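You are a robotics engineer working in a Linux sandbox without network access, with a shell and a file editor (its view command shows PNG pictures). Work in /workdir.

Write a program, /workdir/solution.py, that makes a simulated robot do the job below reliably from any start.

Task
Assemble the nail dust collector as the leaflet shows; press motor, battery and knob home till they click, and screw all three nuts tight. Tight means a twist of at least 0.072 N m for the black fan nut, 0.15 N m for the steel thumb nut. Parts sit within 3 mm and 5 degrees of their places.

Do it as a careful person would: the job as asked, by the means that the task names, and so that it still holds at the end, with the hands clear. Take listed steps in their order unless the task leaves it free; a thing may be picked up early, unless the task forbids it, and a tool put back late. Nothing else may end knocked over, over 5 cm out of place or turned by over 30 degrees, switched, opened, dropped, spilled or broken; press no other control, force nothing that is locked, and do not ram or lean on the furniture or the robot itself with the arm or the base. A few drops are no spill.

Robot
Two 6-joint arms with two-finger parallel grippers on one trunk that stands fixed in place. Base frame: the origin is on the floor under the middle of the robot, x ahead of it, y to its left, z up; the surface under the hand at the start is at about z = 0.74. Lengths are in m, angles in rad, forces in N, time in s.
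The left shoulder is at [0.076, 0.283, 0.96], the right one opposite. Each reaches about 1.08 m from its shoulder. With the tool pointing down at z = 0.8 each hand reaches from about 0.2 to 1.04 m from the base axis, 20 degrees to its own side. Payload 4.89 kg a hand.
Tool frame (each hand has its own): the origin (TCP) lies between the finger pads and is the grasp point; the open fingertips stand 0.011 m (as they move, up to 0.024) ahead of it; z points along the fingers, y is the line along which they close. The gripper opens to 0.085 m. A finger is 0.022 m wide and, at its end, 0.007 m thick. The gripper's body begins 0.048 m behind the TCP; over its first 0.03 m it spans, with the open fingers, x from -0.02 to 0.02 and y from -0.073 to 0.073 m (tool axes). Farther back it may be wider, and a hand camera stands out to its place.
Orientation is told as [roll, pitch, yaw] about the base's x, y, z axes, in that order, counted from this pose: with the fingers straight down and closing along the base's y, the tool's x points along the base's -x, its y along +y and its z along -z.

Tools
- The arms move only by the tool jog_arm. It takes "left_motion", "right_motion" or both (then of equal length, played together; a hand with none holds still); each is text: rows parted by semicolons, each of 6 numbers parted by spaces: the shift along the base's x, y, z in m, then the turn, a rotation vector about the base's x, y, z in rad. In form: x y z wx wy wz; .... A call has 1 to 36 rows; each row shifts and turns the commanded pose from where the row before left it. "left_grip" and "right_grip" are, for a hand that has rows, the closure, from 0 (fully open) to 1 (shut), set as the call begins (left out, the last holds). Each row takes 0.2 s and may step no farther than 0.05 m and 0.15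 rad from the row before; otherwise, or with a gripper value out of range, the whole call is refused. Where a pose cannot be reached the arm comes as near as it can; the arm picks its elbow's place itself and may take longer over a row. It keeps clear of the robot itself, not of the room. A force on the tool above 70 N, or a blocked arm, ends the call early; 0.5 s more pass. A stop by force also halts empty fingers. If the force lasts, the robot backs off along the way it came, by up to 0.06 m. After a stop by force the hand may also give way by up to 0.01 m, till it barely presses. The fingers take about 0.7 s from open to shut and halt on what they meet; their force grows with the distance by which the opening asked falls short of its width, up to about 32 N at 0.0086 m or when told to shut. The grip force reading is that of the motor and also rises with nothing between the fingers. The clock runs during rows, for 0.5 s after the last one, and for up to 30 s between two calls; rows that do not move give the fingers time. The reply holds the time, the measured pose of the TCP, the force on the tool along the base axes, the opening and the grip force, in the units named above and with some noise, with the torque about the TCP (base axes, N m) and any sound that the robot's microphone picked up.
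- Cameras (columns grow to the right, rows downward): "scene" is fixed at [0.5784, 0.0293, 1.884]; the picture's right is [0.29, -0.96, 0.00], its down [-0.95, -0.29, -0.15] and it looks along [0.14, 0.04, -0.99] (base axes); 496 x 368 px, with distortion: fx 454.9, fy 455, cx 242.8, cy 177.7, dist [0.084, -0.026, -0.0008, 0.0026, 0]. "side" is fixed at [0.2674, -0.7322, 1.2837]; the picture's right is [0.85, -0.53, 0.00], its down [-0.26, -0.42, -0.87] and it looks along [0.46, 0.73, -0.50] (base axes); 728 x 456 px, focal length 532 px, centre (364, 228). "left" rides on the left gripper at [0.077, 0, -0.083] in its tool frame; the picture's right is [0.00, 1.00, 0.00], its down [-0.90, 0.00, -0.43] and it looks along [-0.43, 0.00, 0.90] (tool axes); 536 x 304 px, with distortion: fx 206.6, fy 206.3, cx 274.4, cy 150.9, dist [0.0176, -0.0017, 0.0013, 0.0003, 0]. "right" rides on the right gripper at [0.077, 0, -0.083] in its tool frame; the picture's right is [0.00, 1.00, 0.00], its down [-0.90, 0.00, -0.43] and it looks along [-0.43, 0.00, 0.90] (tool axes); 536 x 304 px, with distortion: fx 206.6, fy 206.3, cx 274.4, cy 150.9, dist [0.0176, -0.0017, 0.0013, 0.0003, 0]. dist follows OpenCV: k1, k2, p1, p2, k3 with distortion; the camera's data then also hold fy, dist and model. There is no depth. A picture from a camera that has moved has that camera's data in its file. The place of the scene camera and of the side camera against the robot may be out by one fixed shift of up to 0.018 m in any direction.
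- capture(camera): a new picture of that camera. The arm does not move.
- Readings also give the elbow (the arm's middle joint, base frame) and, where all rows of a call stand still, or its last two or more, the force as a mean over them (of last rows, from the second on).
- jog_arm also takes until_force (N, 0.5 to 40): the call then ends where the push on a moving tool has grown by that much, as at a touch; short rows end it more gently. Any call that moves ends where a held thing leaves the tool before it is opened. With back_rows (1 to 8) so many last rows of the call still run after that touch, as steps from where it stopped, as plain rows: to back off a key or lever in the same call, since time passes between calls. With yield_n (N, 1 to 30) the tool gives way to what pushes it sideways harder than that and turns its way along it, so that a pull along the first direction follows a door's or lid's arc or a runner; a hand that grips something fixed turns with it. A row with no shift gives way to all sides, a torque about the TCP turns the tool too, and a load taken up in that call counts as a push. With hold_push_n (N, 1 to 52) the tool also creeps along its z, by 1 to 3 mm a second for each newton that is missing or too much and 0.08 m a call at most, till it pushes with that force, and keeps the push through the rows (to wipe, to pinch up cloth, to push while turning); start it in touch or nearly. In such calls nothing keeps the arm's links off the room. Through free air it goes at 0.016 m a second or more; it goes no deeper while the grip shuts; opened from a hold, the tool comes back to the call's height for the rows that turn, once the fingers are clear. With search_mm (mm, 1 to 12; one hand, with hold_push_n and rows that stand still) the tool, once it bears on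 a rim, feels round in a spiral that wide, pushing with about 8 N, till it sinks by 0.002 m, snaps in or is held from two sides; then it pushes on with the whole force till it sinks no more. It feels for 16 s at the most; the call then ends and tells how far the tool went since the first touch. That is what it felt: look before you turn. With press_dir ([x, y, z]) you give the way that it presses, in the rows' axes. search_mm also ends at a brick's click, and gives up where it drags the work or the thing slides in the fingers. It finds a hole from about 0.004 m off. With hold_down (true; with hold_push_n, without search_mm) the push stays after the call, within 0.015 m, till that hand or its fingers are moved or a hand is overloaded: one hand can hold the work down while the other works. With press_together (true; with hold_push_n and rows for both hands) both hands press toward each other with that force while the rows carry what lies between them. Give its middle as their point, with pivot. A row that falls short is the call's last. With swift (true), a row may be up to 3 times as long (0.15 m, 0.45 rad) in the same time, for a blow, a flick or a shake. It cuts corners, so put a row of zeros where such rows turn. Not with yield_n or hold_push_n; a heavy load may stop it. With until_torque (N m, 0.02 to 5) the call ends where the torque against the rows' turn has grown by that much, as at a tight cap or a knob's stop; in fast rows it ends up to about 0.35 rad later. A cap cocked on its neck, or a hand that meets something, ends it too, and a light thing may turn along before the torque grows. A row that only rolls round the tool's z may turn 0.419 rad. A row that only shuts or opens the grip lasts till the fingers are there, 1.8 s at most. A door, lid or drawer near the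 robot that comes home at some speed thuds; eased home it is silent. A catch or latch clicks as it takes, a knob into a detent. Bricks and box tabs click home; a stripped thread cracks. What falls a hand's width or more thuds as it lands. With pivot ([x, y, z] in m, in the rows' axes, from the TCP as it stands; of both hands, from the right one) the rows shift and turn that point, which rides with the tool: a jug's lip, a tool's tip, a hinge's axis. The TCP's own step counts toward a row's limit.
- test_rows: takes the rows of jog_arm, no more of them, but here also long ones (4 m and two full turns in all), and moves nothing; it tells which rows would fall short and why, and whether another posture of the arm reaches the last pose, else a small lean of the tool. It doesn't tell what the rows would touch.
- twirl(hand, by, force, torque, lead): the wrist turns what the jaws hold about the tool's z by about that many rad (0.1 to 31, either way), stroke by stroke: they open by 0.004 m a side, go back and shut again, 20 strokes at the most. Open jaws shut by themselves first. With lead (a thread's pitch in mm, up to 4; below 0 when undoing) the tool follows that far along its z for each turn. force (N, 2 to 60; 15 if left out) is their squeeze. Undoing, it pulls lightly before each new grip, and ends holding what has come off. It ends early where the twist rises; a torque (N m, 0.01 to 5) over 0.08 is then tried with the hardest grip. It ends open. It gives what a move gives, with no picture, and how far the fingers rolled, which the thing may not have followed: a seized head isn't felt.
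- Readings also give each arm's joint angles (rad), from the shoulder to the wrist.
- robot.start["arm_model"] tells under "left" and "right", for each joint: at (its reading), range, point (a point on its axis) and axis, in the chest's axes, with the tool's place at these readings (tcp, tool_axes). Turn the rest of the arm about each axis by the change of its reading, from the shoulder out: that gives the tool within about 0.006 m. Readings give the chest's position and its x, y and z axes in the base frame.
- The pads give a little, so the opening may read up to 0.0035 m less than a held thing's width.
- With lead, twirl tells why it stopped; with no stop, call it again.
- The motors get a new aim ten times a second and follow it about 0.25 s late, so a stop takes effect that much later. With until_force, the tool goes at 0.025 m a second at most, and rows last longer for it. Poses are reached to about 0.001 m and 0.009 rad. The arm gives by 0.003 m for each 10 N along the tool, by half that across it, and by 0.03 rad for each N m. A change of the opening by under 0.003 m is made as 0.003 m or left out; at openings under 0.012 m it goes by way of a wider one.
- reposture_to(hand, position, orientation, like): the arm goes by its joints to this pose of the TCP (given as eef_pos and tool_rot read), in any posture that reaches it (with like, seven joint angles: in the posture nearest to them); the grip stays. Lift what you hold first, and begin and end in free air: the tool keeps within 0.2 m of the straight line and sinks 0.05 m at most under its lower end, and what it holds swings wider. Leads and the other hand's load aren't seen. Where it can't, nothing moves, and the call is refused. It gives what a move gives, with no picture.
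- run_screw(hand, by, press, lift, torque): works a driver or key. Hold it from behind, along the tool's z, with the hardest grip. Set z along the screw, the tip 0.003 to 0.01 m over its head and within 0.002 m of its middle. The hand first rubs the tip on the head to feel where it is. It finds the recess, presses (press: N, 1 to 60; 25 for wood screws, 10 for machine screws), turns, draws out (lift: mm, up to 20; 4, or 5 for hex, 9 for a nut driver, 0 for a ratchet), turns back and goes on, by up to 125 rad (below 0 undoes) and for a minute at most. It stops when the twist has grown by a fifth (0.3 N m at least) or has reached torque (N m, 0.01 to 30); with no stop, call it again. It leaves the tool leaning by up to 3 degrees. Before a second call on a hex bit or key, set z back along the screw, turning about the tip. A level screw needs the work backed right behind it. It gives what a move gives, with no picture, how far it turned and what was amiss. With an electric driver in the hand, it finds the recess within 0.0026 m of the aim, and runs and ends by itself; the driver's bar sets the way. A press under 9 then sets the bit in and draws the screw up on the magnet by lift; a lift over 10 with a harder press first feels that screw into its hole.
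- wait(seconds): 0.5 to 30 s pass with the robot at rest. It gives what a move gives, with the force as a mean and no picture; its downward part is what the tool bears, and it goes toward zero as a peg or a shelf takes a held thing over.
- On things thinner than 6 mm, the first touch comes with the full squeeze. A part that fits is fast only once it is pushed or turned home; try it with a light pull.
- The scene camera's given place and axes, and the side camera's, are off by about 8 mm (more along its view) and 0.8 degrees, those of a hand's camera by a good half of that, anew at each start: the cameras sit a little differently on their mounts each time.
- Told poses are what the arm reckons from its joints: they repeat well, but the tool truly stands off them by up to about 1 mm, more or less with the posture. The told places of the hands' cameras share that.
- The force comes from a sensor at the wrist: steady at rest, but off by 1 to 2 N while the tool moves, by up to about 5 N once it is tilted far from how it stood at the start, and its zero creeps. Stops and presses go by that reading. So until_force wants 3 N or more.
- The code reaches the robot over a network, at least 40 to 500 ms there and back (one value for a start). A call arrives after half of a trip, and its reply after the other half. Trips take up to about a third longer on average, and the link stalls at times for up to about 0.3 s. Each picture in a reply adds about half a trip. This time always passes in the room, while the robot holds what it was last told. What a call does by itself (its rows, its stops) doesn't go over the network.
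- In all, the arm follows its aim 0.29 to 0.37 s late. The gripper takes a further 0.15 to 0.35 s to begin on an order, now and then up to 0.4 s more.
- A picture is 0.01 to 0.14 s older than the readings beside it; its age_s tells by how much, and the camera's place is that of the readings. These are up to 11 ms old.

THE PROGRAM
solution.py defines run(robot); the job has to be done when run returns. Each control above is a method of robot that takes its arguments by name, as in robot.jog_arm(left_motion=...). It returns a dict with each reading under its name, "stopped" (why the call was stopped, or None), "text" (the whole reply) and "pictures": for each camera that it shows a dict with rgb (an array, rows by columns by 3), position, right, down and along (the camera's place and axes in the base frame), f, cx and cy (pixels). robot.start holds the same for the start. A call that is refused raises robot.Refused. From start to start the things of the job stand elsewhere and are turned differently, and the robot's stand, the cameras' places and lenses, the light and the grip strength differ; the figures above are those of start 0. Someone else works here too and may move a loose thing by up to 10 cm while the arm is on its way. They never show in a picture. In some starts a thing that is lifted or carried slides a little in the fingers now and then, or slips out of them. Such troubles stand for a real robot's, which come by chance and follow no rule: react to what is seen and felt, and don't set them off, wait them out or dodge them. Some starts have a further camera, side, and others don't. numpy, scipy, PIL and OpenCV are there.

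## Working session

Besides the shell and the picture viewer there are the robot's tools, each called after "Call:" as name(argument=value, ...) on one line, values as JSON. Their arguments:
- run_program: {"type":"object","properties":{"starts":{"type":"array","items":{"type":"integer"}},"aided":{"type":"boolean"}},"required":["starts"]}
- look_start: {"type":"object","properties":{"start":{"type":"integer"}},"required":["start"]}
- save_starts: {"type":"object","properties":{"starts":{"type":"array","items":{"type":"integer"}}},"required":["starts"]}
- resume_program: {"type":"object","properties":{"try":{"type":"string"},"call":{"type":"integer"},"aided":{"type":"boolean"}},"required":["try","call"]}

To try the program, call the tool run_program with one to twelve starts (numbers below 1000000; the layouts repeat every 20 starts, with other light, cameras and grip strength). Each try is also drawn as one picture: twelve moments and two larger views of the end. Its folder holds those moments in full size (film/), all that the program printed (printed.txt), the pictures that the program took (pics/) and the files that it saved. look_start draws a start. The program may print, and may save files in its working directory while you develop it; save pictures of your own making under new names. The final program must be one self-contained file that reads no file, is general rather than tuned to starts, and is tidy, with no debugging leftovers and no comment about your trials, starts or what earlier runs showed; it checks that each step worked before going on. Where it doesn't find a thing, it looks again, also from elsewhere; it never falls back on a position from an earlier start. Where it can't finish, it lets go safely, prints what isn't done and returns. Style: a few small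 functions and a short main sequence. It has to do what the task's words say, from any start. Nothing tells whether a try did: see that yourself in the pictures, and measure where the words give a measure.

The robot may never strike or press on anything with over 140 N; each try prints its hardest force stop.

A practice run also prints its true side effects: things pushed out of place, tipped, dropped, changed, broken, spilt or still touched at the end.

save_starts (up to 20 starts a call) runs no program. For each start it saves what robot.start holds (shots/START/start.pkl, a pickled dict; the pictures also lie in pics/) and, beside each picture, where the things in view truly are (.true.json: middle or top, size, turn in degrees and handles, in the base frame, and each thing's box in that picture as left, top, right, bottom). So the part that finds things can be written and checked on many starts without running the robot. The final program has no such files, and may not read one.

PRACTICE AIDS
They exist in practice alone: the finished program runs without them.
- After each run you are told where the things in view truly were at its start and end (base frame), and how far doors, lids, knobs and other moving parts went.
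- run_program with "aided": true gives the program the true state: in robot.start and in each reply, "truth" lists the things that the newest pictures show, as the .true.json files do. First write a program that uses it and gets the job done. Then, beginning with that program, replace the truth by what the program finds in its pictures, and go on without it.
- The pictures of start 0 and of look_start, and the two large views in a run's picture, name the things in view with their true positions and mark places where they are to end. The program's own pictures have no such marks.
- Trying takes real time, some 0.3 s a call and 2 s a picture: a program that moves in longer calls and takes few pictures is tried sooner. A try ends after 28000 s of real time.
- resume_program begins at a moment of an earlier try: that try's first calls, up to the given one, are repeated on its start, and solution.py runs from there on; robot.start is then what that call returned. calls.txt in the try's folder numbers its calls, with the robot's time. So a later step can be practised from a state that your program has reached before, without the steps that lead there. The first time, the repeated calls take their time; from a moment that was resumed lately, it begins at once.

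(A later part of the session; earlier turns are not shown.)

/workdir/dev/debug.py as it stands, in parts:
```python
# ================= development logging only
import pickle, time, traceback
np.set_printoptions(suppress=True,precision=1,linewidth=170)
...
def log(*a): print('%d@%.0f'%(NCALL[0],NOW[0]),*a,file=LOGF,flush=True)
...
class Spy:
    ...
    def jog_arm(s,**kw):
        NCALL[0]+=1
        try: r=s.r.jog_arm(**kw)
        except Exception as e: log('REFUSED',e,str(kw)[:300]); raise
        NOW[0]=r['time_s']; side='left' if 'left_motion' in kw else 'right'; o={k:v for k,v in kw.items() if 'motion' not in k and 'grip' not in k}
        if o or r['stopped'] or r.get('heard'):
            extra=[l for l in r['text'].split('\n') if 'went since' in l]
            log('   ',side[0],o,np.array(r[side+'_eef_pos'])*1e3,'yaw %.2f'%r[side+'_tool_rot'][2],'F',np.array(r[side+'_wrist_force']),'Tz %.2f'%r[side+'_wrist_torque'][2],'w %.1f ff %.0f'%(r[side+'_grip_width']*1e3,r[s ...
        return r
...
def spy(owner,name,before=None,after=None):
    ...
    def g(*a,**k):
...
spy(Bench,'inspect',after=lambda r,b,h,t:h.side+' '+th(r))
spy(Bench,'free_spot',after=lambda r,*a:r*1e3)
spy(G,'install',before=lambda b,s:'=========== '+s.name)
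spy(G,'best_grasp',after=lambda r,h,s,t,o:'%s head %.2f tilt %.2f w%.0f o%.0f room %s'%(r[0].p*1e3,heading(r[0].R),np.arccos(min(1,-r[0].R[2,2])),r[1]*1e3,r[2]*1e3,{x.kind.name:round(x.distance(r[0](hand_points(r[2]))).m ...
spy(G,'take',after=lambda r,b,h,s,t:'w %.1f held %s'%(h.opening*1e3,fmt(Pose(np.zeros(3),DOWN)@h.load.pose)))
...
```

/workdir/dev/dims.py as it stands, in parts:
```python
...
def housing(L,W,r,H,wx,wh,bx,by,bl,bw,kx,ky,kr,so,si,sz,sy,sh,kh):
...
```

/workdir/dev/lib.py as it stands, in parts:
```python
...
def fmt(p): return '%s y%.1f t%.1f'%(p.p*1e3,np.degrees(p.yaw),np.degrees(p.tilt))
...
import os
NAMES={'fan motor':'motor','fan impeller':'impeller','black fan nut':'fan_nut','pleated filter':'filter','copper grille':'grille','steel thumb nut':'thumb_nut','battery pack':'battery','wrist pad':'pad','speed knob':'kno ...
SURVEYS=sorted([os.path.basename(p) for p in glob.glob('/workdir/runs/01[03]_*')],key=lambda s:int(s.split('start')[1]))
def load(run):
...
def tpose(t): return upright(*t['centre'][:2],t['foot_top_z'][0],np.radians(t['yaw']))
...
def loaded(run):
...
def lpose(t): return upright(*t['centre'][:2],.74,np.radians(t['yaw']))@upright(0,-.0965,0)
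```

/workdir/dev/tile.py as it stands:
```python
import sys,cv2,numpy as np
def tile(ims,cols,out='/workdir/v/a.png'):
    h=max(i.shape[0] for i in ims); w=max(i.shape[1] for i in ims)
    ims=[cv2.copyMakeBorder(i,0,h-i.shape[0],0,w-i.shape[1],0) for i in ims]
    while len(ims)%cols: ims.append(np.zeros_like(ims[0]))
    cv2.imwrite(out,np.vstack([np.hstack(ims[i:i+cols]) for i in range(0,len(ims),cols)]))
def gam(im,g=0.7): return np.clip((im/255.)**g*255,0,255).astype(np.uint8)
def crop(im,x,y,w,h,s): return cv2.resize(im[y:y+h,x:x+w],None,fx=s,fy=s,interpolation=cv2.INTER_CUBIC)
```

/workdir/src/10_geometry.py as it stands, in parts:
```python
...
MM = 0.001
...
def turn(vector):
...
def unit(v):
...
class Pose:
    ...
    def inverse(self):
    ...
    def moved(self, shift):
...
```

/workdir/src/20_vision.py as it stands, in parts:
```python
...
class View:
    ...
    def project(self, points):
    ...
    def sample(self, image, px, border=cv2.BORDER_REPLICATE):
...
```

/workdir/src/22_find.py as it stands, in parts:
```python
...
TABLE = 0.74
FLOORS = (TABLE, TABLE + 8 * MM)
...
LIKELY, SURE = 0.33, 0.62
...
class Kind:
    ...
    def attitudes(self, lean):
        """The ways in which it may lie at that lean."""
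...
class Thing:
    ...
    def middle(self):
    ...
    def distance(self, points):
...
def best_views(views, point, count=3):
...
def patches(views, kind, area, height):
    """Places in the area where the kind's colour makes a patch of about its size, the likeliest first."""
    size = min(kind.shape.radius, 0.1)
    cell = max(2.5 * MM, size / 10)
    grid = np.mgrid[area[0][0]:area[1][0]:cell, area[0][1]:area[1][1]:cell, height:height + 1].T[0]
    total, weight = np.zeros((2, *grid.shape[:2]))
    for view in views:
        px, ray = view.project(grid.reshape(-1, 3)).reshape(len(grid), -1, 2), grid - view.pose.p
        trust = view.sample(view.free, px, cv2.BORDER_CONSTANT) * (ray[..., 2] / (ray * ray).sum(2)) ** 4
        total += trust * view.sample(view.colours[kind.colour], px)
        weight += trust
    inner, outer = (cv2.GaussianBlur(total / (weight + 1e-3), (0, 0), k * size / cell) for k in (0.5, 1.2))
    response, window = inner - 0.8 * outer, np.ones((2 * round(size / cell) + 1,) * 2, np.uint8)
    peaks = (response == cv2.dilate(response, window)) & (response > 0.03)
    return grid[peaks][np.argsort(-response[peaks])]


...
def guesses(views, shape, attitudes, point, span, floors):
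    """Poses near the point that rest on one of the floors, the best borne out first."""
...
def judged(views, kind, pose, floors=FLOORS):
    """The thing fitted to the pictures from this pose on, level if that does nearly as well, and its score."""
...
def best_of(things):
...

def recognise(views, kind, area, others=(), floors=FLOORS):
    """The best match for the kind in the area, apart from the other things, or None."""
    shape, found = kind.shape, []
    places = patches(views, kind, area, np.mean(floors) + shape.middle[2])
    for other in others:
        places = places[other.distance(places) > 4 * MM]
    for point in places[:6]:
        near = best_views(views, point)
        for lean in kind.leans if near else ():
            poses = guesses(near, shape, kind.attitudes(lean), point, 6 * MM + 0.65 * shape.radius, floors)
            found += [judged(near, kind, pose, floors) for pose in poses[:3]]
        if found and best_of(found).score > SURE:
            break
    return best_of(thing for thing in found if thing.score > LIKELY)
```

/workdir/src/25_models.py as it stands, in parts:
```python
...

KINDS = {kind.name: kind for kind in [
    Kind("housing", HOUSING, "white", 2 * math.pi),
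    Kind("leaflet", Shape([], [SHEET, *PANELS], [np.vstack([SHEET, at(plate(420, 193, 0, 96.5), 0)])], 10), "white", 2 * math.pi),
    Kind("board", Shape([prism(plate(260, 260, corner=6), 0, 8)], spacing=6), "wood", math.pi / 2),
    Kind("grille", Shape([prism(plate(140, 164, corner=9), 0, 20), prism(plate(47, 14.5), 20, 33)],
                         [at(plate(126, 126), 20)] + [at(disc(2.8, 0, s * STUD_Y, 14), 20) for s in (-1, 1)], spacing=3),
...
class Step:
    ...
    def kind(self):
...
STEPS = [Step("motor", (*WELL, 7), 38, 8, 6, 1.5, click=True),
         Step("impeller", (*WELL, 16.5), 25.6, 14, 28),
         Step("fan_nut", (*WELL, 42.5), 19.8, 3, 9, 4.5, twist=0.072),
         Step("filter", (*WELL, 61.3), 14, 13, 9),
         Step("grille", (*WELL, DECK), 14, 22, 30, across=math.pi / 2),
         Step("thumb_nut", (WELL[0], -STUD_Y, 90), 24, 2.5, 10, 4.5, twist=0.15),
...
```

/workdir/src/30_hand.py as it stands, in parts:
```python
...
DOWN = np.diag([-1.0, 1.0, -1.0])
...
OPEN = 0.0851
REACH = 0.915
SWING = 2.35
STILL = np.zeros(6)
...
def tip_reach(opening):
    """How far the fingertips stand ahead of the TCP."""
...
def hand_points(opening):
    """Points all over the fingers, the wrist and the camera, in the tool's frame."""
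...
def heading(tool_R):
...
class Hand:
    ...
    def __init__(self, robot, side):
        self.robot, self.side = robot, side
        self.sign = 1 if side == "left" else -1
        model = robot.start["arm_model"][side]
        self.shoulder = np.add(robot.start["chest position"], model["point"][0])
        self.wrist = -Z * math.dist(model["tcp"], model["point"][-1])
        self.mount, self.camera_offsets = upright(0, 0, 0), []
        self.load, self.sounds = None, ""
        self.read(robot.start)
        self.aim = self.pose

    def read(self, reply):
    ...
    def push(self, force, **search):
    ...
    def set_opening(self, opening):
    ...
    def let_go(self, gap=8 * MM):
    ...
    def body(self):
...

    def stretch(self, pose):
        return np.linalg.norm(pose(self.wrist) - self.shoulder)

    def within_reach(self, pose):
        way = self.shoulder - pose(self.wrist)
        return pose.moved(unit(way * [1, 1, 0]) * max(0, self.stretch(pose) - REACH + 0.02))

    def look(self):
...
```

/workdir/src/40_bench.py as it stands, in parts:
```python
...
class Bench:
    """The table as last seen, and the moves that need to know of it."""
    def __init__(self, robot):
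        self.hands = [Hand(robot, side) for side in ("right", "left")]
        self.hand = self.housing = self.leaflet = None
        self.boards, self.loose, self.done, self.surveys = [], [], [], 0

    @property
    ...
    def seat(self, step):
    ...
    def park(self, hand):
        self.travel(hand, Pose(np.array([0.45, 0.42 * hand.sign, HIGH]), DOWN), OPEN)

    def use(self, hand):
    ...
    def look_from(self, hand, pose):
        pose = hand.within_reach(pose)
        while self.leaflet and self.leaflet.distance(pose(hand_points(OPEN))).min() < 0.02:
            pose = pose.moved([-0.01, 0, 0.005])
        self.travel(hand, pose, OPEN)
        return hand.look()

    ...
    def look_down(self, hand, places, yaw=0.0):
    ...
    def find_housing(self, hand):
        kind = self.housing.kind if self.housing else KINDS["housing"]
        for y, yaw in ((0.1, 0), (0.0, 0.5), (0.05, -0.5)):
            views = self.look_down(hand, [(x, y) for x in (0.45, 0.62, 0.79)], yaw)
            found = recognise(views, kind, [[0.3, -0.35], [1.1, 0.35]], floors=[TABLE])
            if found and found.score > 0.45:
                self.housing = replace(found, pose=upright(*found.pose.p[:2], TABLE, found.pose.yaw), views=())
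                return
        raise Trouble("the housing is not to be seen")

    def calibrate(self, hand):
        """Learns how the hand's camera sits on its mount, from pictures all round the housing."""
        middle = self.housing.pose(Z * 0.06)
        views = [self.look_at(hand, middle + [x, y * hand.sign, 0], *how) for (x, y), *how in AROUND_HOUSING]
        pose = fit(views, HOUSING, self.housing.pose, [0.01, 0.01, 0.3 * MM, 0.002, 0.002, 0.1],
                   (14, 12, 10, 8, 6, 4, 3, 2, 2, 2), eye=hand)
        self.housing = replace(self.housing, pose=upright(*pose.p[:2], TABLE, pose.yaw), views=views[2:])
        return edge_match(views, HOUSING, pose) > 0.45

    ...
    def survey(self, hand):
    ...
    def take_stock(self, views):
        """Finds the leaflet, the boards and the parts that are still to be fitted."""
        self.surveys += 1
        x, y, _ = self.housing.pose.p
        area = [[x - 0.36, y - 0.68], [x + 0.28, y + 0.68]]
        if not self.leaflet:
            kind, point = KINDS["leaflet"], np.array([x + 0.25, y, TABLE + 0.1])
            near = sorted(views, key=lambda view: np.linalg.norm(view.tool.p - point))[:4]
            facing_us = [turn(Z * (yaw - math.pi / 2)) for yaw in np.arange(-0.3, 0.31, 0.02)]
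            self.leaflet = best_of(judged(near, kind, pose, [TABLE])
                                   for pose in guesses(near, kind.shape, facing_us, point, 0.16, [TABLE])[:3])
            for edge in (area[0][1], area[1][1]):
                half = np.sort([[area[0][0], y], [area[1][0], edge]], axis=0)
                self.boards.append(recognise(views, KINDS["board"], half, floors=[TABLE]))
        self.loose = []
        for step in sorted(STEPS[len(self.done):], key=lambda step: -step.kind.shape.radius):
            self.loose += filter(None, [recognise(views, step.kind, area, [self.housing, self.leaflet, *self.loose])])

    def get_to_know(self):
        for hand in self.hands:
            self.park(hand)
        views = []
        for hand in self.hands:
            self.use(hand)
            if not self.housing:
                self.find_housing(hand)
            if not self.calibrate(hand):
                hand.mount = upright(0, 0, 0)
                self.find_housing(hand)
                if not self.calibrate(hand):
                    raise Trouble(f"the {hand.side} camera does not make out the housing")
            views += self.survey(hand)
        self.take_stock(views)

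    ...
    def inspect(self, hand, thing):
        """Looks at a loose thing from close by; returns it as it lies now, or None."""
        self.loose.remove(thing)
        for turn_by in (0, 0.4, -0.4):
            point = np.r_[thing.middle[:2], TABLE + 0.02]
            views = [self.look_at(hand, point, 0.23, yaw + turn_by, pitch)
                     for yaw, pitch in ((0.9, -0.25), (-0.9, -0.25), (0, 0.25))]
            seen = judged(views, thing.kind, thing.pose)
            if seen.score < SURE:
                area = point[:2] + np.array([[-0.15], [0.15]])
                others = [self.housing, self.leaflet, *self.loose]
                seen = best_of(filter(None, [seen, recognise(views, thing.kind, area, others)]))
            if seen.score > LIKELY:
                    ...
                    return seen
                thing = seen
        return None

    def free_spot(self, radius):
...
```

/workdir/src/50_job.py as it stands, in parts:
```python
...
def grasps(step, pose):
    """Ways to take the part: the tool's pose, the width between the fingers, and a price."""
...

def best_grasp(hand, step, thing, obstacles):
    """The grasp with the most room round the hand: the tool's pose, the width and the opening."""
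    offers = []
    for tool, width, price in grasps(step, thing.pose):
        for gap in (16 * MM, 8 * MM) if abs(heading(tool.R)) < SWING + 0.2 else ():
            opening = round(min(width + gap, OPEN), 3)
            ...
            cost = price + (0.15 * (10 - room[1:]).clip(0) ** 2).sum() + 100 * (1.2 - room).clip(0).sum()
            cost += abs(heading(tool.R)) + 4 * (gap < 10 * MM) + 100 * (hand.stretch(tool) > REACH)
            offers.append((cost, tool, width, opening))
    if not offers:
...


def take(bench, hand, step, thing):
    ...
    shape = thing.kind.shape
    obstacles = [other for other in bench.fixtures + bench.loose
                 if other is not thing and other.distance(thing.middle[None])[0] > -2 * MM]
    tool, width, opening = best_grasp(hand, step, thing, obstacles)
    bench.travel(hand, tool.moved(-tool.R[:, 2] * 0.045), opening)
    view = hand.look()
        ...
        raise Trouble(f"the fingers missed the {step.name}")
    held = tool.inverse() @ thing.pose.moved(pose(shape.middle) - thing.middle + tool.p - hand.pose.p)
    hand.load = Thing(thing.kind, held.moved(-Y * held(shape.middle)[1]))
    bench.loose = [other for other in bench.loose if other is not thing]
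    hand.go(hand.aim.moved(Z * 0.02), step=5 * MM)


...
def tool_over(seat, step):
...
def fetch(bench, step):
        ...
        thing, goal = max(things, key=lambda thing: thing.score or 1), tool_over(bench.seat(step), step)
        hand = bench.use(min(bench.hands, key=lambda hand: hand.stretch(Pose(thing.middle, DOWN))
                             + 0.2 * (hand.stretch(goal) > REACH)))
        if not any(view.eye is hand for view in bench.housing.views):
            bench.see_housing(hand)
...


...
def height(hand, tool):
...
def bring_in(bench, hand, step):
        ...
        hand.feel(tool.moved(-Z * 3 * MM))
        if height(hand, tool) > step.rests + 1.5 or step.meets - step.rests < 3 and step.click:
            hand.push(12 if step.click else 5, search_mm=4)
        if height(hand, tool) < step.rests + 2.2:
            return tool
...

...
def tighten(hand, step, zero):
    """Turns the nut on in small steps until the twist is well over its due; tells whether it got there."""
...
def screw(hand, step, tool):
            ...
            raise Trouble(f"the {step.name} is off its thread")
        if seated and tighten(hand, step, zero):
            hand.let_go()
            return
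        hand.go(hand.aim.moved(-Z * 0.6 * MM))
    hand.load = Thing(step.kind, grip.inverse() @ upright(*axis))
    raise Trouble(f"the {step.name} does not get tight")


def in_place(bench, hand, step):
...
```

```bash
cd /workdir && python3 - <<'E'
def sub(p,a,b,n=1):
    s=open(p).read(); assert s.count(a)>=1,(p,a); open(p,'w').write(s.replace(a,b) if n==0 else s.replace(a,b,n))
H='src/30_hand.py'; B='src/40_bench.py'; J='src/50_job.py'
sub(H,"REACH = 0.915\n","REACH = 0.805\n")
sub(H,'''        model = robot.start["arm_model"][side]
        self.shoulder = np.add(robot.start["chest position"], model["point"][0])
        self.wrist = -Z * math.dist(model["tcp"], model["point"][-1])
''','''        self.shoulder = np.add(robot.start["chest position"], robot.start["arm_model"][side]["point"][0])
''')
sub(H,'''    def stretch(self, pose):
        return np.linalg.norm(pose(self.wrist) - self.shoulder)

    def within_reach(self, pose):
        way = self.shoulder - pose(self.wrist)
        return pose.moved(unit(way * [1, 1, 0]) * max(0, self.stretch(pose) - REACH + 0.02))
''','''    def forearm(self, pose):
        """Where the forearm ends when the tool has this pose."""
        wrist = pose(-Z * 0.242)
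        x, y, _ = wrist - self.shoulder
        across = turn(Z * (math.atan2(y, x) + self.sign * math.asin(0.134 / max(0.134, math.hypot(x, y))))) @ Y
        return wrist - 0.1 * unit(np.cross(pose.R[:, 2], across)) + 0.127 * self.sign * across

    def stretch(self, pose):
        return np.linalg.norm(self.forearm(pose) - self.shoulder)

    def leftmost(self, pose):
        return max(self.forearm(pose)[1] + 0.054, pose(self.body())[:, 1].max())

    def within_reach(self, pose):
        way = (self.shoulder - pose.p) * [1, 1, 0]
        return pose.moved(unit(way) * max(0, self.stretch(pose) - REACH + 0.02))
''')
sub(B,'''        self.boards, self.loose, self.done, self.surveys = [], [], [], 0
''','''        self.boards, self.loose, self.done = [], [], []
        self.wall, self.surveys = math.inf, 0
''')
sub(B,"0.42 * hand.sign","0.38 * hand.sign")
sub(B,'''        pose = hand.within_reach(pose)
''','''        while hand.leftmost(pose) > self.wall - 0.025:
            pose = pose.moved(-Y * 0.005)
        pose = hand.within_reach(pose)
''')
sub(B,'''    def calibrate(self, hand):''','''    def find_wall(self, hand):
        """The wall at the table's left end shows as a dark seam."""
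        x, ys = self.housing.pose.p[0], np.arange(0.4, 0.85, 0.002)
        view, = self.look_down(hand, [(x - 0.22, 0.27)])
        grid = np.stack(np.meshgrid(np.arange(x - 0.3, x + 0.05, 0.005), ys, TABLE), -1).reshape(-1, 3)
        px = view.project(grid).reshape(len(ys), -1, 2)
        light, seen = np.log(view.sample(view.image, px).mean(2)), view.sample(view.free, px, cv2.BORDER_CONSTANT)
        dip = ((np.minimum(light[12:], light[:-12]) - light[6:-6]).clip(-0.03, 0.03) * seen[12:] * seen[:-12]).mean(1)
        if dip.max() > 0.005:
            self.wall = ys[6 + dip.argmax()]

    def calibrate(self, hand):''')
sub(B,'''            views += self.survey(hand)
        self.take_stock(views)''','''            if hand.side == "left":
                self.find_wall(hand)
            views += self.survey(hand)
        self.take_stock(views)''')
sub(J,'''def best_grasp(hand, step, thing, obstacles):
    """The grasp with the most room round the hand: the tool's pose, the width and the opening."""
    offers = []
    for tool, width, price in grasps(step, thing.pose):
''','''def leaning(bench, hand, tool, width, price):
    """The grasp itself and, near the wall or the end of the arm's reach, the same with the wrist leaning back."""
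    yield tool, width, price
    for axis, cramped in ((X, hand.leftmost(tool) > bench.wall - 0.015), (-Y, hand.stretch(tool) > REACH)):
        for lean in (0.1, 0.2, 0.35) if cramped else ():
            tips = tool(Z * (tip_reach(width) - 3 * MM))
            leant = Pose(tips + turn(axis * lean) @ (tool.p - tips), turn(axis * lean) @ tool.R)
            yield leant, width, price + 20 + 30 * lean + 250 * abs(leant.R[2, 1] - tool.R[2, 1])


def best_grasp(bench, hand, step, thing):
    """The grasp with the most room round the hand: the tool's pose, the width and the opening."""
    obstacles = [other for other in bench.fixtures + bench.loose
                 if other is not thing and other.distance(thing.middle[None])[0] > -2 * MM]
    offers = []
    for tool, width, price in (way for grasp in grasps(step, thing.pose) for way in leaning(bench, hand, *grasp)):
        price += 100 * (hand.stretch(tool) > REACH) + 30 * max(0, 10 - (bench.wall - hand.leftmost(tool)) / MM)
''')
sub(J,"abs(heading(tool.R)) + 4 * (gap < 10 * MM) + 100 * (hand.stretch(tool) > REACH)","abs(heading(tool.R)) + 4 * (gap < 10 * MM)")
sub(J,'''    obstacles = [other for other in bench.fixtures + bench.loose
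                 if other is not thing and other.distance(thing.middle[None])[0] > -2 * MM]
    tool, width, opening = best_grasp(hand, step, thing, obstacles)
''','''    tool, width, opening = best_grasp(bench, hand, step, thing)
''')
sub(J,'''    held = tool.inverse() @ thing.pose.moved(pose(shape.middle) - thing.middle + tool.p - hand.pose.p)
    hand.load = Thing(thing.kind, held.moved(-Y * held(shape.middle)[1]))
''','''    middle, R = tool.R.T @ (pose(shape.middle) - hand.pose.p) * [1, 0, 1], tool.R.T @ thing.pose.R
    R = turn(np.cross(R[:, 2], unit(R[:, 2] * [1, 0, 1]))) @ R
    hand.load = Thing(thing.kind, Pose(middle - R @ shape.middle, R))
''')
sub(J,"if height(hand, tool) > step.rests + 1.5 or","if height(hand, tool) > step.rests + 2 or")
sub(J,"if height(hand, tool) < step.rests + 2.2:","if height(hand, tool) < step.rests + 2.4:")
sub(J,'''        if seated and tighten(hand, step, zero):
            hand.let_go()
            return
''','''        if seated and tighten(hand, step, zero):
            hand.let_go()
            if hand.sounds.rfind("pop") > hand.sounds.rfind("snap"):
                hand.set_opening(0)
                hand.push(30)
                hand.let_go()
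            return
''')
D='dev/debug.py'
sub(D,"lambda r,h,s,t,o:'%s head %.2f tilt %.2f w%.0f o%.0f room %s'%(r[0].p*1e3,","lambda r,b,h,s,t:'wall %.0f str %.0f %s head %.2f tilt %.2f w%.0f o%.0f room %s'%(min(999,(b.wall-h.leftmost(r[0]))*1e3),h.stretch(r[0])*1e3,r[0].p*1e3,")
sub(D,"{x.kind.name:round(x.distance(r[0](hand_points(r[2]))).min()*1e3,1) for x in o if x.distance","{x.kind.name:round(float(x.distance(r[0](hand_points(r[2]))).min()*1e3),1) for x in b.fixtures+b.loose if x is not t and x.distance")
sub(D,"spy(Bench,'free_spot'","spy(Bench,'find_wall',after=lambda r,b,h:b.wall)\nspy(Bench,'free_spot'")
sub(D,"'Tz %.2f'%r[side+'_wrist_torque'][2]","'T',np.array(r[side+'_wrist_torque'])*100")
sub(D,"(r['stopped'] or '')[:110].replace('the force on the tool changed by as much as was asked; the commanded pose now lies','touch')","re.sub(r'stopped in row (\\d+) \\(.*?\\): ',r'r\\1 ',re.sub('the force on the tool changed.*','touch',re.sub('the torque grew.*','torque',r['stopped'] or '')))[:110]")
sub(D,"import pickle, time, traceback","import pickle, time, traceback, re")
E
./mk dev/debug.py
cat > /tmp/g.py <<'E'
# grasp planning on truth for all layouts
from lib import *
import types
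class R: pass
for run in SURVEYS:
    vs,T,eyes=loaded(run)
    r=R(); r.start=pickle.load(open('shots/0/start.pkl','rb'))
    b=Bench(r); b.housing=Thing(KINDS['housing'],tpose(T['housing'][0]))
    b.leaflet=Thing(KINDS['leaflet'],lpose(T['leaflet'][0])); b.boards=[Thing(KINDS['board'],tpose(t)) for t in T['board']]
    b.wall=round((np.mean([t['centre'][1] for t in T['board']])+.01)/.05)*.05-.01+.602
    x,y,_=b.housing.pose.p; area=[[x-.36,y-.68],[x+.28,y+.68]]
    sv=[v for v in vs if v.tool.p[2]>1.0 and v.tag!='cal']
    for s in sorted(STEPS,key=lambda s:-s.kind.shape.radius):
        b.loose+=filter(None,[recognise(sv,s.kind,area,[b.housing,b.leaflet,*b.loose])])
    out=[]
    for s in STEPS:
        ts=[t for t in b.loose if t.kind is s.kind]
        if not ts: out.append(s.name+' MISSING'); continue
        t=ts[0]; goal=tool_over(b.seat(s),s)
        h=min(b.hands,key=lambda hand: hand.stretch(Pose(t.middle,DOWN))+0.2*(hand.stretch(goal)>REACH))
        tool,w,o=best_grasp(b,h,s,t); wr=(b.wall-h.leftmost(tool))*1e3
        room=min(x.distance(tool(hand_points(o))).min() for x in b.fixtures+b.loose if x is not t)*1e3
        tl=np.arccos(min(1,-tool.R[2,2]))
        if wr<25 or h.stretch(tool)>.78 or h.stretch(goal)>.78 or room<3 or tl>.01: out.append('%s/%s t%.0f wall%.0f str%.0f/%.0f tilt%.2f room%.1f'%(s.name,h.side[0],np.degrees(t.pose.tilt),min(wr,99),h.stretch(tool)*1e3,h.stretch(goal)*1e3,tl,room))
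        b.loose.remove(t)
    print(int(run[-2:])%20,' | '.join(out),flush=True)
E
OMP_NUM_THREADS=1 OPENBLAS_NUM_THREADS=1 ./py /tmp/g.py
```

```text
0 filter/l t5 wall30 str719/664 tilt0.08 room13.1 | thumb_nut/r t6 wall99 str496/793 tilt0.00 room2.7 | battery/r t25 wall99 str295/677 tilt0.44 room42.9
1 filter/l t6 wall38 str773/705 tilt0.10 room11.7 | grille/r t0 wall99 str676/782 tilt0.00 room22.4 | battery/r t20 wall99 str376/714 tilt0.35 room40.7
2 
3 fan_nut/l t25 wall99 str442/565 tilt0.00 room2.9 | battery/r t9 wall99 str377/669 tilt0.15 room29.6 | knob/l t45 wall54 str432/599 tilt0.04 room3.5
4 filter/l t5 wall52 str619/565 tilt0.09 room12.8
5 battery/r t86 wall99 str219/659 tilt0.40 room40.1 | pad/r t9 wall99 str575/653 tilt0.16 room15.2
6 battery/r t13 wall99 str402/597 tilt0.23 room35.6 | pad/r t8 wall99 str597/590 tilt0.15 room15.3
7 motor/l t15 wall14 str363/572 tilt0.06 room8.0 | filter/l t6 wall41 str607/583 tilt0.10 room12.3 | thumb_nut/r t19 wall99 str327/576 tilt0.00 room3.0 | pad/r t8 wall99 str573/603 tilt0.15 room13.5
8 fan_nut/l t0 wall99 str415/583 tilt0.00 room2.5 | battery/r t11 wall99 str230/589 tilt0.19 room29.4
9 fan_nut/l t27 wall18 str469/659 tilt0.00 room0.6 | filter/l t0 wall9 str659/665 tilt0.00 room5.6 | thumb_nut/r t30 wall99 str413/624 tilt0.00 room2.6 | battery/r t8 wall99 str468/654 tilt0.13 room30.6 | pad/r t11 wall99 str632/649 tilt0.19 room18.0
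10 pad/r t10 wall99 str625/576 tilt0.17 room15.2
11 fan_nut/r t89 wall99 str731/588 tilt0.45 room-3.1 | thumb_nut/l t31 wall99 str439/641 tilt0.00 room1.4
12 battery/r t14 wall99 str386/654 tilt0.25 room37.5 | pad/r t13 wall99 str543/649 tilt0.23 room19.5
13 filter/l t0 wall25 str610/635 tilt0.00 room13.7 | pad/r t12 wall99 str530/608 tilt0.20 room18.5
14 filter/l t6 wall42 str666/579 tilt0.10 room13.1
15 fan_nut/l t90 wall99 str792/606 tilt0.60 room-9.0 | thumb_nut/l t93 wall88 str485/670 tilt0.40 room7.5 | battery/r t8 wall99 str304/650 tilt0.14 room33.0 | pad/r t11 wall99 str695/644 tilt0.20 room16.3 | knob/l t0 wall99 str662/661 tilt0.00 room2.4
16 filter/l t6 wall38 str617/609 tilt0.11 room10.7
17 grille/l t0 wall99 str950/778 tilt0.00 room22.6 | thumb_nut/r t0 wall99 str641/906 tilt0.00 room3.9 | battery/r t0 wall99 str534/824 tilt0.00 room27.7 | pad/r t0 wall99 str760/820 tilt0.00 room14.2 | knob/l t0 wall28 str664/795 tilt0.00 room6.6
18 thumb_nut/r t0 wall99 str317/691 tilt0.00 room1.2 | battery/r t12 wall99 str374/578 tilt0.21 room37.3
19 filter/l t6 wall83 str627/628 tilt0.11 room11.9 | pad/r t10 wall99 str634/616 tilt0.18 room15.5
```

```bash
cd /workdir && cat > /tmp/s.py <<'E'
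from lib import *
import time
par=int(sys.argv[1])
for run in SURVEYS[par::2]:
    vs,T,eyes=loaded(run); t0=time.process_time()
    H=Thing(KINDS['housing'],tpose(T['housing'][0])); L=Thing(KINDS['leaflet'],lpose(T['leaflet'][0]))
    x,y,_=H.pose.p; area=[[x-.36,y-.68],[x+.28,y+.68]]
    sv=[v for v in vs if v.tool.p[2]>1.0 and v.tag!='cal']; loose=[]; out=[]
    for s in sorted(STEPS,key=lambda s:-s.kind.shape.radius):
        t=recognise(sv,s.kind,area,[H,L,*loose])
        if not t: out.append(s.name+' MISSING'); continue
        loose.append(t); e=min(np.linalg.norm(t.middle[:2]-u['centre'][:2]) for u in T[s.name])*1e3
        if e>4 or t.score<.45: out.append('%s err %.0f s%.2f at %s t%.0f'%(s.name,e,t.score,t.middle*1e3,np.degrees(t.pose.tilt))+(' true %s'%[(u['centre']) for u in T[s.name]] if e>4 else ''))
    print(int(run[-2:])%20,'%.0fs'%(time.process_time()-t0),' | '.join(out),flush=True)
E
export OMP_NUM_THREADS=1 OPENBLAS_NUM_THREADS=1; (./py /tmp/s.py 0 > /tmp/s0 & ./py /tmp/s.py 1 > /tmp/s1; wait); sort -n /tmp/s0 /tmp/s1
```

```text
0 9s 
1 9s 
2 9s 
3 9s 
4 8s 
5 8s 
6 8s 
7 8s pad err 2 s0.44 at [ 726.4 -442.3  758.7] t8
8 11s pad err 1 s0.45 at [ 658.8 -400.5  762.5] t0 | knob err 1 s0.45 at [541.5 207.8 755.5] t0
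9 8s 
10 8s 
11 10s pad err 1 s0.41 at [ 641.8 -401.4  762.3] t0 | thumb_nut err 481 s0.50 at [582.4 241.1 748.2] t31 true [[0.501, -0.233, 0.754], [0.509, -0.432, 0.753]] | fan_nut err 490 s0.41 at [ 743.8 -218.4  750. ] t89 true [[0.58, 0.243, 0.755]]
12 9s 
13 8s 
14 8s 
15 8s thumb_nut err 705 s0.54 at [649.9 432.9 749.2] t93 true [[0.563, -0.438, 0.752], [0.59, -0.27, 0.754]] | fan_nut err 343 s0.41 at [736.6 102.5 749.7] t90 true [[0.648, 0.434, 0.75]]
16 9s 
17 8s 
18 8s 
19 10s 
```

```bash
cd /workdir && python3 - <<'E'
def sub(p,a,b,n=1):
    s=open(p).read(); assert s.count(a)>=1,(p,a); open(p,'w').write(s.replace(a,b) if n==0 else s.replace(a,b,n))
B='src/40_bench.py'
sub(B,"key=lambda step: -step.kind.shape.radius):","key=lambda step: list(KINDS).index(step.name)):")
sub('src/25_models.py',"KINDS = {","# The parts are sought in this order, the least mistakable first.\nKINDS = {")
for f in ('/tmp/s.py','/tmp/g.py'): sub(f,"key=lambda s:-s.kind.shape.radius","key=lambda s:list(KINDS).index(s.name)")
sub('/tmp/s.py',"t.score<.45","t.score<.55")
E
export OMP_NUM_THREADS=1 OPENBLAS_NUM_THREADS=1; (./py /tmp/s.py 0 > /tmp/s0 & ./py /tmp/s.py 1 > /tmp/s1; wait); sort -n /tmp/s0 /tmp/s1; sed -i 's/for run in SURVEYS:/for run in [SURVEYS[i] for i in (9,11,15,17)]:/' /tmp/g.py; ./py /tmp/g.py; ./mk dev/debug.py
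```

```text
0 8s pad err 1 s0.46 at [ 789.2 -346.6  762.4] t0
1 9s 
2 9s pad err 0 s0.54 at [ 642.9 -423.   762.4] t0 | knob err 1 s0.55 at [547.  185.  755.5] t0
3 9s knob err 1 s0.51 at [600.7 516.  752.4] t45
4 8s 
5 8s pad err 1 s0.52 at [ 747.1 -385.5  761.5] t9
6 9s 
7 8s pad err 2 s0.44 at [ 726.4 -442.3  758.7] t8
8 12s pad err 1 s0.45 at [ 658.8 -400.5  762.5] t0 | knob err 1 s0.45 at [541.5 207.8 755.5] t0 | fan_nut err 0 s0.49 at [561.2 251.8 747.1] t0
9 9s pad err 0 s0.50 at [ 795.  -435.5  762.3] t11
10 8s pad err 0 s0.48 at [ 749.7 -404.8  759.7] t10
11 11s pad err 1 s0.41 at [ 641.8 -401.4  762.3] t0 | thumb_nut err 293 s0.39 at [ 793.7 -225.1  751.4] t85 true [[0.501, -0.233, 0.754], [0.509, -0.432, 0.753]]
12 9s 
13 9s pad err 1 s0.50 at [ 696.7 -440.8  759.9] t12
14 9s 
15 9s pad err 2 s0.51 at [ 811.7 -420.4  757.7] t11 | thumb_nut err 539 s0.46 at [834.5 210.3 750.2] t100 true [[0.563, -0.438, 0.752], [0.59, -0.27, 0.754]]
16 9s pad err 0 s0.51 at [ 693.8 -402.2  762.5] t0
17 8s 
18 8s pad err 1 s0.52 at [ 719.6 -382.4  762.4] t0
19 10s pad err 1 s0.51 at [ 755.1 -398.4  759.5] t10
9 fan_nut/l t27 wall18 str469/659 tilt0.00 room0.6 | filter/l t0 wall9 str659/665 tilt0.00 room5.6 | thumb_nut/r t30 wall99 str413/624 tilt0.00 room2.6 | battery/r t8 wall99 str468/654 tilt0.13 room30.6 | pad/r t11 wall99 str632/649 tilt0.19 room18.0
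11 thumb_nut/r t85 wall99 str752/657 tilt0.38 room-21.9
15 fan_nut/l t95 wall-3 str480/606 tilt0.05 room8.4 | thumb_nut/l t100 wall99 str598/670 tilt0.40 room-3.2 | battery/r t8 wall99 str304/650 tilt0.14 room33.0 | pad/r t11 wall99 str695/644 tilt0.20 room16.3 | knob/l t0 wall99 str662/661 tilt0.00 room2.4
17 grille/l t0 wall99 str950/778 tilt0.00 room22.6 | thumb_nut/r t0 wall99 str641/906 tilt0.00 room3.9 | battery/r t0 wall99 str534/824 tilt0.00 room27.7 | pad/r t0 wall99 str760/820 tilt0.00 room14.2 | knob/l t0 wall28 str664/795 tilt0.00 room6.6
```

```bash
cd /workdir && python3 - <<'E'
def sub(p,a,b,n=1):
    s=open(p).read(); assert s.count(a)>=1,(p,a); open(p,'w').write(s.replace(a,b) if n==0 else s.replace(a,b,n))
J='src/50_job.py'
sub(J,"(0.1, 0.2, 0.35)","(0.1, 0.2, 0.35, 0.55)")
sub(J,'''        hand = bench.use(min(bench.hands, key=lambda hand: hand.stretch(Pose(thing.middle, DOWN))
                             + 0.2 * (hand.stretch(goal) > REACH)))
''','''        there = Pose(thing.middle, DOWN)
        hand = bench.use(min(bench.hands, key=lambda hand: hand.stretch(there) + 0.2 * (hand.stretch(goal) > REACH)
                             + (hand.stretch(there) > REACH - 0.04)))
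''')
E
cat > /tmp/t.py <<'E'
from lib import *
ims=[]
for run,p in ((SURVEYS[11],[.509,-.432,.753]),(SURVEYS[15],[.563,-.438,.752])):
    vs,T,eyes=loaded(run)
    H=Thing(KINDS['housing'],tpose(T['housing'][0])); L=Thing(KINDS['leaflet'],lpose(T['leaflet'][0]))
    x,y,_=H.pose.p; area=[[x-.36,y-.68],[x+.28,y+.68]]
    sv=[v for v in vs if v.tool.p[2]>1.0 and v.tag!='cal']; K=KINDS['thumb_nut']
    pl=patches(sv,K,area,.7505)
    for o in [H,L]+[Thing(KINDS[k],tpose(T[k][0])) for k in ('grille','filter','impeller','pad','battery','motor','knob','fan_nut')]: pl=pl[o.distance(pl)>4*MM]
    print((pl[:14,:2]*1e3).round().tolist())
    p=np.array(p); near=best_views(sv,p)
    for lean in K.leans:
        for pose in guesses(near,K.shape,K.attitudes(lean),p,.013,FLOORS)[:3]:
            t=judged(near,K,pose); print(lean,fmt(t.pose),'%.2f'%t.score)
    for v in near:
        c=v.project(p[None])[0].astype(int); ims.append(crop(np.pad(v.rgb[:,:,::-1],((30,30),(30,30),(0,0))),c[0],c[1],60,60,5))
tile(ims,3)
E
OMP_NUM_THREADS=1 ./py /tmp/t.py
```

```text
[[502.0, -235.0], [510.0, -435.0], [790.0, -235.0], [600.0, 415.0], [650.0, 145.0], [678.0, -430.0], [778.0, 412.0], [748.0, -175.0], [755.0, 375.0], [600.0, -433.0], [485.0, 182.0], [758.0, 625.0], [650.0, -158.0], [572.0, 588.0]]
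0 [ 508.7 -437.5  740. ] y0.6 t0.0 0.35
0.6 [ 512.2 -433.2  746.5] y170.6 t36.2 0.30
0.6 [ 508.6 -427.3  744.4] y-101.0 t37.4 0.33
0.6 [ 502.5 -424.9  749.1] y-45.3 t32.2 0.30
1.5707963267948966 [ 517.1 -422.7  751.8] y-106.4 t86.6 0.32
1.5707963267948966 [ 514.2 -439.7  752.9] y88.9 t93.6 0.31
1.5707963267948966 [ 504.6 -436.1  750.2] y117.9 t93.6 0.26
[[591.0, -272.0], [561.0, -442.0], [949.0, -579.0], [831.0, 221.0], [531.0, -314.0], [926.0, -207.0], [534.0, -372.0], [808.0, 253.0], [831.0, 286.0], [808.0, 291.0], [806.0, -362.0], [701.0, 151.0], [769.0, -439.0], [949.0, 576.0]]
0 [ 562.  -437.4  740. ] y-0.3 t0.0 0.38
0.6 [ 565.  -438.2  745.8] y169.0 t35.1 0.35
0.6 [ 562.1 -435.2  745.3] y-101.4 t28.9 0.46
0.6 [ 560.2 -434.1  742.7] y-73.6 t36.9 0.40
1.5707963267948966 [ 560.7 -439.5  752.5] y80.9 t95.2 0.36
1.5707963267948966 [ 563.2 -426.   752.4] y-101.2 t87.8 0.35
1.5707963267948966 [ 564.3 -439.1  753.8] y115.8 t101.3 0.35
```

View /workdir/v/a.png

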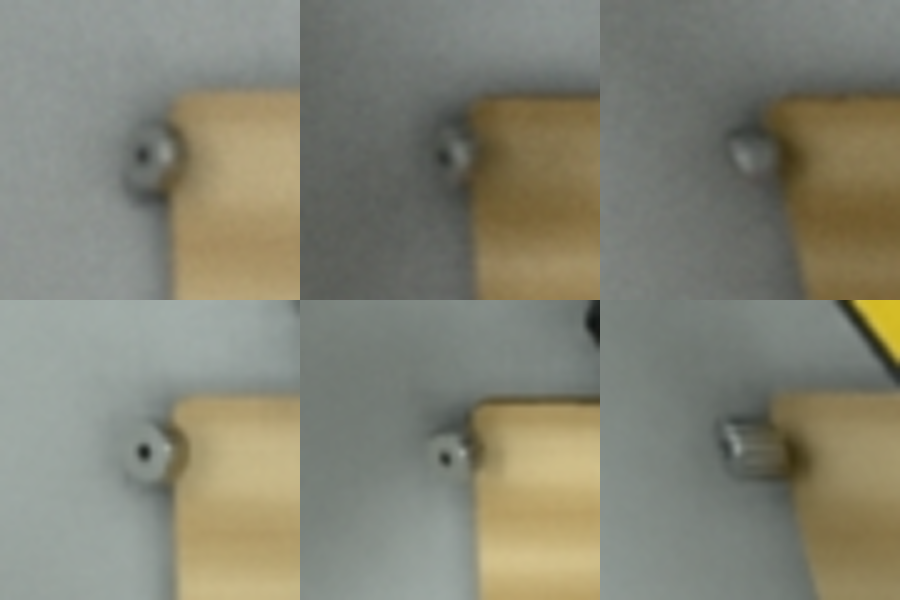

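```bash
cd /workdir && cat /tmp/c.py; export OMP_NUM_THREADS=1 OPENBLAS_NUM_THREADS=1; (./py /tmp/c.py 0 thumb_nut fan_nut knob pad motor battery > /tmp/s0 & ./py /tmp/c.py 1 thumb_nut fan_nut knob pad motor battery > /tmp/s1; wait); cat /tmp/s0 /tmp/s1 | cut -c1-400
```

```text
from lib import *
import time
cv2.setNumThreads(1)
from collections import defaultdict
res=defaultdict(list); tm=defaultdict(float)
for run in SURVEYS[int(sys.argv[1])::2]:
    vs,T,eyes=loaded(run); H=tpose(T['housing'][0])
    for tag in sorted({v.tag for v in vs}-{'high','cal'}):
        name=tag[:-1]; k=KINDS[name]
        if name not in sys.argv[2:]: continue
        near=[v for v in vs if v.tag==tag][:3]; c=near[2].pose(Z*.23)
        t=min(T[name],key=lambda t:np.linalg.norm(c-t['centre']))
        taken=[Thing(KINDS['housing'],H),Thing(KINDS['leaflet'],lpose(T['leaflet'][0]))]+[Thing(KINDS[n],tpose(u)) for n,l in T.items() for u in l if u is not t and n not in('housing','leaflet','board')]
        area=np.array(t['centre'][:2])+[[-.15,-.15],[.15,.15]]
        t0=time.time(); th=recognise(near,k,area,taken); tm[name]+=time.time()-t0
        bad=recognise(near,k,area,taken+[Thing(Kind('x',Shape([prism(disc(k.shape.radius*1e3+12),0,60)]),'white'),tpose(t))]) if k.shape.radius<.06 else None
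        if not th: res[name].append(run[-2:]+' MISSING'); continue
        d=(th.middle-t['centre'])*1e3
        res[name].append('%s: %.2f%s d%.1f,%.1f t%.0f/%d'%(run[-2:],th.score,'/%.2f'%bad.score if bad else '',np.hypot(*d[:2]),d[2],np.degrees(th.pose.tilt),t['tilt']))
for k,l in res.items(): print(k,'%.1fs'%(tm[k]/10),' | '.join(l))
battery 3.4s 20: 0.84 d1.2,1.3 t26/26 | 22: 0.94 d0.2,1.2 t0/0 | 24: 0.95 d0.9,1.6 t0/0 | 26: 0.81 d0.6,-0.0 t14/14 | 28: 0.69 d0.2,0.5 t10/10 | 30: 0.91 d0.6,0.8 t0/0 | 32: 0.80 d0.3,1.0 t14/14 | 34: 0.95 d0.4,1.3 t0/0 | 36: 0.92 d0.5,0.9 t0/0 | 38: 0.82 d0.1,1.2 t13/13
fan_nut 0.3s 20: 0.79/0.39 d0.3,0.0 t0/0 | 22: 0.72 d1.0,0.1 t0/0 | 24: 0.77 d0.4,0.0 t0/0 | 26: 0.77 d0.6,0.1 t0/0 | 28: 0.51 d0.5,0.1 t0/0 | 30: 0.77 d0.6,0.1 t0/0 | 32: 0.76 d0.3,0.1 t0/0 | 34: 0.81 d0.4,0.0 t0/0 | 36: 0.69/0.34 d0.8,0.1 t0/0 | 38: 0.79 d0.8,0.0 t0/0
knob 0.3s 20: 0.73 d0.3,-0.6 t0/0 | 22: 0.65 d1.4,-0.6 t0/0 | 24: 0.61 d0.6,-0.6 t0/0 | 26: 0.73 d0.6,-0.4 t0/0 | 28: 0.50 d1.5,-0.5 t0/0 | 30: 0.65 d0.7,-0.4 t0/0 | 32: 0.61 d0.4,-0.6 t0/0 | 34: 0.68 d0.2,-0.6 t0/0 | 36: 0.60 d0.8,-0.5 t0/0 | 38: 0.64 d0.5,-0.6 t0/0
motor 1.1s 20: 0.65 d0.2,-0.3 t0/0 | 22: 0.70 d1.1,-0.4 t0/0 | 24: 0.73 d0.6,-0.4 t0/0 | 26: 0.71 d0.6,-0.4 t0/0 | 28: 0.48 d1.2,-0.5 t0/0 | 30: 0.67 d0.5,-0.3 t0/0 | 32: 0.74 d0.2,-0.5 t0/0 | 34: 0.75 d0.6,-0.3 t0/0 | 36: 0.65 d0.8,-0.5 t0/0 | 38: 0.72 d0.5,-0.4 t0/0
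pad 4.2s 20: 0.55 d0.5,0.2 t0/0 | 22: 0.57 d0.4,0.4 t0/0 | 24: 0.61 d1.0,0.6 t0/0 | 26: 0.58 d0.3,-0.4 t9/9 | 28: 0.51 d0.5,0.2 t0/0 | 30: 0.55 d1.0,-0.9 t11/10 | 32: 0.63 d0.7,-0.4 t13/13 | 34: 0.60/0.36 d0.4,0.4 t0/0 | 36: 0.58 d0.3,0.1 t0/0 | 38: 0.67/0.43 d0.4,0.5 t0/0
thumb_nut 1.0s 20: 0.67 d0.4,0.6 t0/0 | 20: 0.52 d0.6,0.6 t0/0 | 22: 0.60 d0.7,-0.3 t0/0 | 22: 0.65 d1.0,-0.3 t0/0 | 24: 0.64 d1.0,0.7 t0/0 | 24: 0.56 d0.9,-0.2 t0/0 | 26: 0.65 d0.4,-0.4 t0/0 | 26: 0.67 d0.2,-0.4 t0/0 | 28: 0.51 d0.6,-0.4 t0/0 | 28: 0.48 d0.2,0.6 t0/0 | 30: 0.60 d0.8,-0.4 t0/0 | 30: 0.70 d0.8,0.6 t0/0 | 32: 0.68 d1.0,-0.3 t0/0 | 32: 0.73 d0.7,-0.1 t32/32 | 34: 0.58 d0.1,-0.3 t0/0 
battery 3.8s 21: 0.75 d0.5,0.3 t20/20 | 23: 0.76 d0.3,0.4 t9/9 | 25: 0.59 d2.4,-0.4 t87/90 | 27: 0.96 d0.7,0.9 t0/0 | 29: 0.81 d0.8,1.0 t8/9 | 31: 0.65 d1.1,1.2 t0/0 | 33: 0.92 d0.5,1.0 t0/0 | 35: 0.77/0.35 d1.1,0.2 t7/7 | 37: 0.88 d0.1,1.7 t0/0 | 39: 0.89/0.58 d0.5,0.6 t0/0
fan_nut 0.4s 21: 0.79 d0.5,0.1 t0/0 | 23: 0.76 d0.1,0.1 t0/0 | 25: 0.80 d0.4,0.1 t0/0 | 27: 0.78 d0.8,0.1 t0/0 | 29: 0.58/0.41 d0.8,-0.8 t30/35 | 31: 0.77 d0.4,0.1 t0/0 | 33: 0.76/0.45 d0.8,0.1 t0/0 | 35: 0.61/0.37 d1.0,-0.1 t86/90 | 37: 0.72 d0.4,0.1 t0/0 | 39: 0.77 d1.1,0.0 t0/0
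knob 0.3s 21: 0.67 d0.4,-0.5 t0/0 | 23: 0.64 d0.1,-0.5 t32/36 | 25: 0.64 d0.2,-0.6 t0/0 | 27: 0.65 d1.2,-0.4 t0/0 | 29: 0.64 d0.5,-0.6 t0/0 | 31: 0.67 d0.5,-0.6 t0/0 | 33: 0.69 d0.4,-0.5 t0/0 | 35: 0.76 d1.2,-0.6 t0/0 | 37: 0.68 d0.7,-0.5 t0/0 | 39: 0.60 d1.1,-0.5 t0/0
motor 1.1s 21: 0.65 d0.3,-0.5 t0/0 | 23: 0.69 d0.3,-0.6 t0/0 | 25: 0.68 d0.3,-0.4 t0/0 | 27: 0.60 d0.7,-0.1 t16/16 | 29: 0.67 d0.2,-0.5 t0/0 | 31: 0.69 d0.4,-0.4 t0/0 | 33: 0.70 d0.5,-0.3 t0/0 | 35: 0.75 d1.0,-0.6 t0/0 | 37: 0.62 d0.4,-0.3 t0/0 | 39: 0.72 d1.2,-0.4 t0/0
pad 4.1s 21: 0.67 d0.4,0.3 t0/0 | 23: 0.71 d0.6,0.1 t0/0 | 25: 0.62 d0.4,-0.3 t9/10 | 27: 0.51 d1.2,-1.3 t8/8 | 29: 0.61 d0.2,0.5 t10/10 | 31: 0.47 d0.6,0.2 t0/0 | 33: 0.57 d0.4,-0.6 t12/12 | 35: 0.54 d0.7,-0.7 t10/9 | 37: 0.64 d0.1,0.7 t0/0 | 39: 0.54 d0.5,-0.9 t12/10
thumb_nut 0.9s 21: 0.62 d0.3,0.7 t0/0 | 21: 0.58 d0.3,-0.4 t0/0 | 23: 0.75 d0.6,0.6 t0/0 | 23: 0.65 d0.7,-0.3 t0/0 | 25: 0.65 d0.8,-0.4 t0/0 | 25: 0.74 d0.9,-0.1 t26/26 | 27: 0.66 d0.8,0.6 t0/0 | 27: 0.73/0.35 d1.2,0.0 t27/26 | 29: 0.65 d0.7,0.6 t0/0 | 29: 0.69 d0.3,0.8 t26/27 | 31: 0.52 d1.2,0.6 t0/0 | 31: 0.40 d0.6,-1.0 t43/42 | 33: 0.57 d0.7,-0.4 t0/0 | 33: 0.61/0.34 d0.5,0.6 t0/0 | 35: 0.51 d0
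```

```bash
cd /workdir && python3 - <<'E'
def sub(p,a,b,n=1):
    s=open(p).read(); assert s.count(a)>=1,(p,a); open(p,'w').write(s.replace(a,b) if n==0 else s.replace(a,b,n))
F='src/22_find.py'; B='src/40_bench.py'
sub(F,'''makes a patch of about its size, the likeliest first."""''','''makes a patch of about its size, with their strength, strongest first."""''')
sub(F,'''    return grid[peaks][np.argsort(-response[peaks])]
''','''    return sorted(zip(grid[peaks], response[peaks]), key=lambda pair: -pair[1])
''')
s=open(F).read()
i=s.index("def recognise")
s=s[:i]+'''def recognise(views, kind, area, others=(), floors=FLOORS, least=LIKELY):
    """The best match for the kind in the area, apart from the other things, or None."""
    shape, merits = kind.shape, {}
    places = [(point, strength) for point, strength in patches(views, kind, area, np.mean(floors) + shape.middle[2])
              if all(other.distance(point[None]) > 4 * MM for other in others)]
    for point, strength in places[:6]:
        near = best_views(views, point)
        for lean in kind.leans if near else ():
            for pose in guesses(near, shape, kind.attitudes(lean), point, 6 * MM + 0.65 * shape.radius, floors)[:3]:
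                thing = judged(near, kind, pose, floors)
                if thing.score > least:
                    merits[thing] = thing.score * strength ** 0.3
        if merits and best_of(merits).score > SURE:
            return best_of(merits)
    return max(merits, key=merits.get, default=None)
'''
open(F,'w').write(s)
sub(B,'''            found = recognise(views, kind, [[0.3, -0.35], [1.1, 0.35]], floors=[TABLE])
            if found and found.score > 0.45:
''','''            found = recognise(views, kind, [[0.3, -0.35], [1.1, 0.35]], floors=[TABLE], least=0.45)
            if found:
''')
sub(B,'''            self.loose += filter(None, [recognise(views, step.kind, area, [self.housing, self.leaflet, *self.loose])])
''','''            others = [self.housing, self.leaflet, *self.loose, *(d for d in self.decoys[-2:] if d.kind is step.kind)]
            self.loose += filter(None, [recognise(views, step.kind, area, others, least=0.22)])
''')
sub(B,"self.boards, self.loose, self.done = [], [], []","self.boards, self.loose, self.done, self.decoys = [], [], [], []")
sub(B,'''                thing = seen
        return None''','''                thing = seen
        self.decoys.append(thing)
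        return None''')
sub('/tmp/s.py',"[H,L,*loose])","[H,L,*loose],least=.22)")
sub('/tmp/s.py',"t.score<.55","t.score<.45")
E
export OMP_NUM_THREADS=1 OPENBLAS_NUM_THREADS=1; (./py /tmp/s.py 0 > /tmp/s0 & ./py /tmp/s.py 1 > /tmp/s1; wait); sort -n /tmp/s0 /tmp/s1;  ./mk dev/debug.py
```

```text
0 10s 
1 9s 
2 9s 
3 10s 
4 8s 
5 9s 
6 9s 
7 9s pad err 2 s0.44 at [ 726.4 -442.3  758.7] t8
8 12s pad err 1 s0.45 at [ 658.8 -400.5  762.5] t0 | knob err 1 s0.45 at [541.5 207.8 755.5] t0
9 8s 
10 9s 
11 11s pad err 1 s0.41 at [ 641.8 -401.4  762.3] t0 | thumb_nut err 6 s0.35 at [ 508.8 -437.7  746.6] t0 true [[0.501, -0.233, 0.754], [0.509, -0.432, 0.753]]
12 9s 
13 9s 
14 8s 
15 9s 
16 9s 
17 9s 
18 9s 
19 10s 
```

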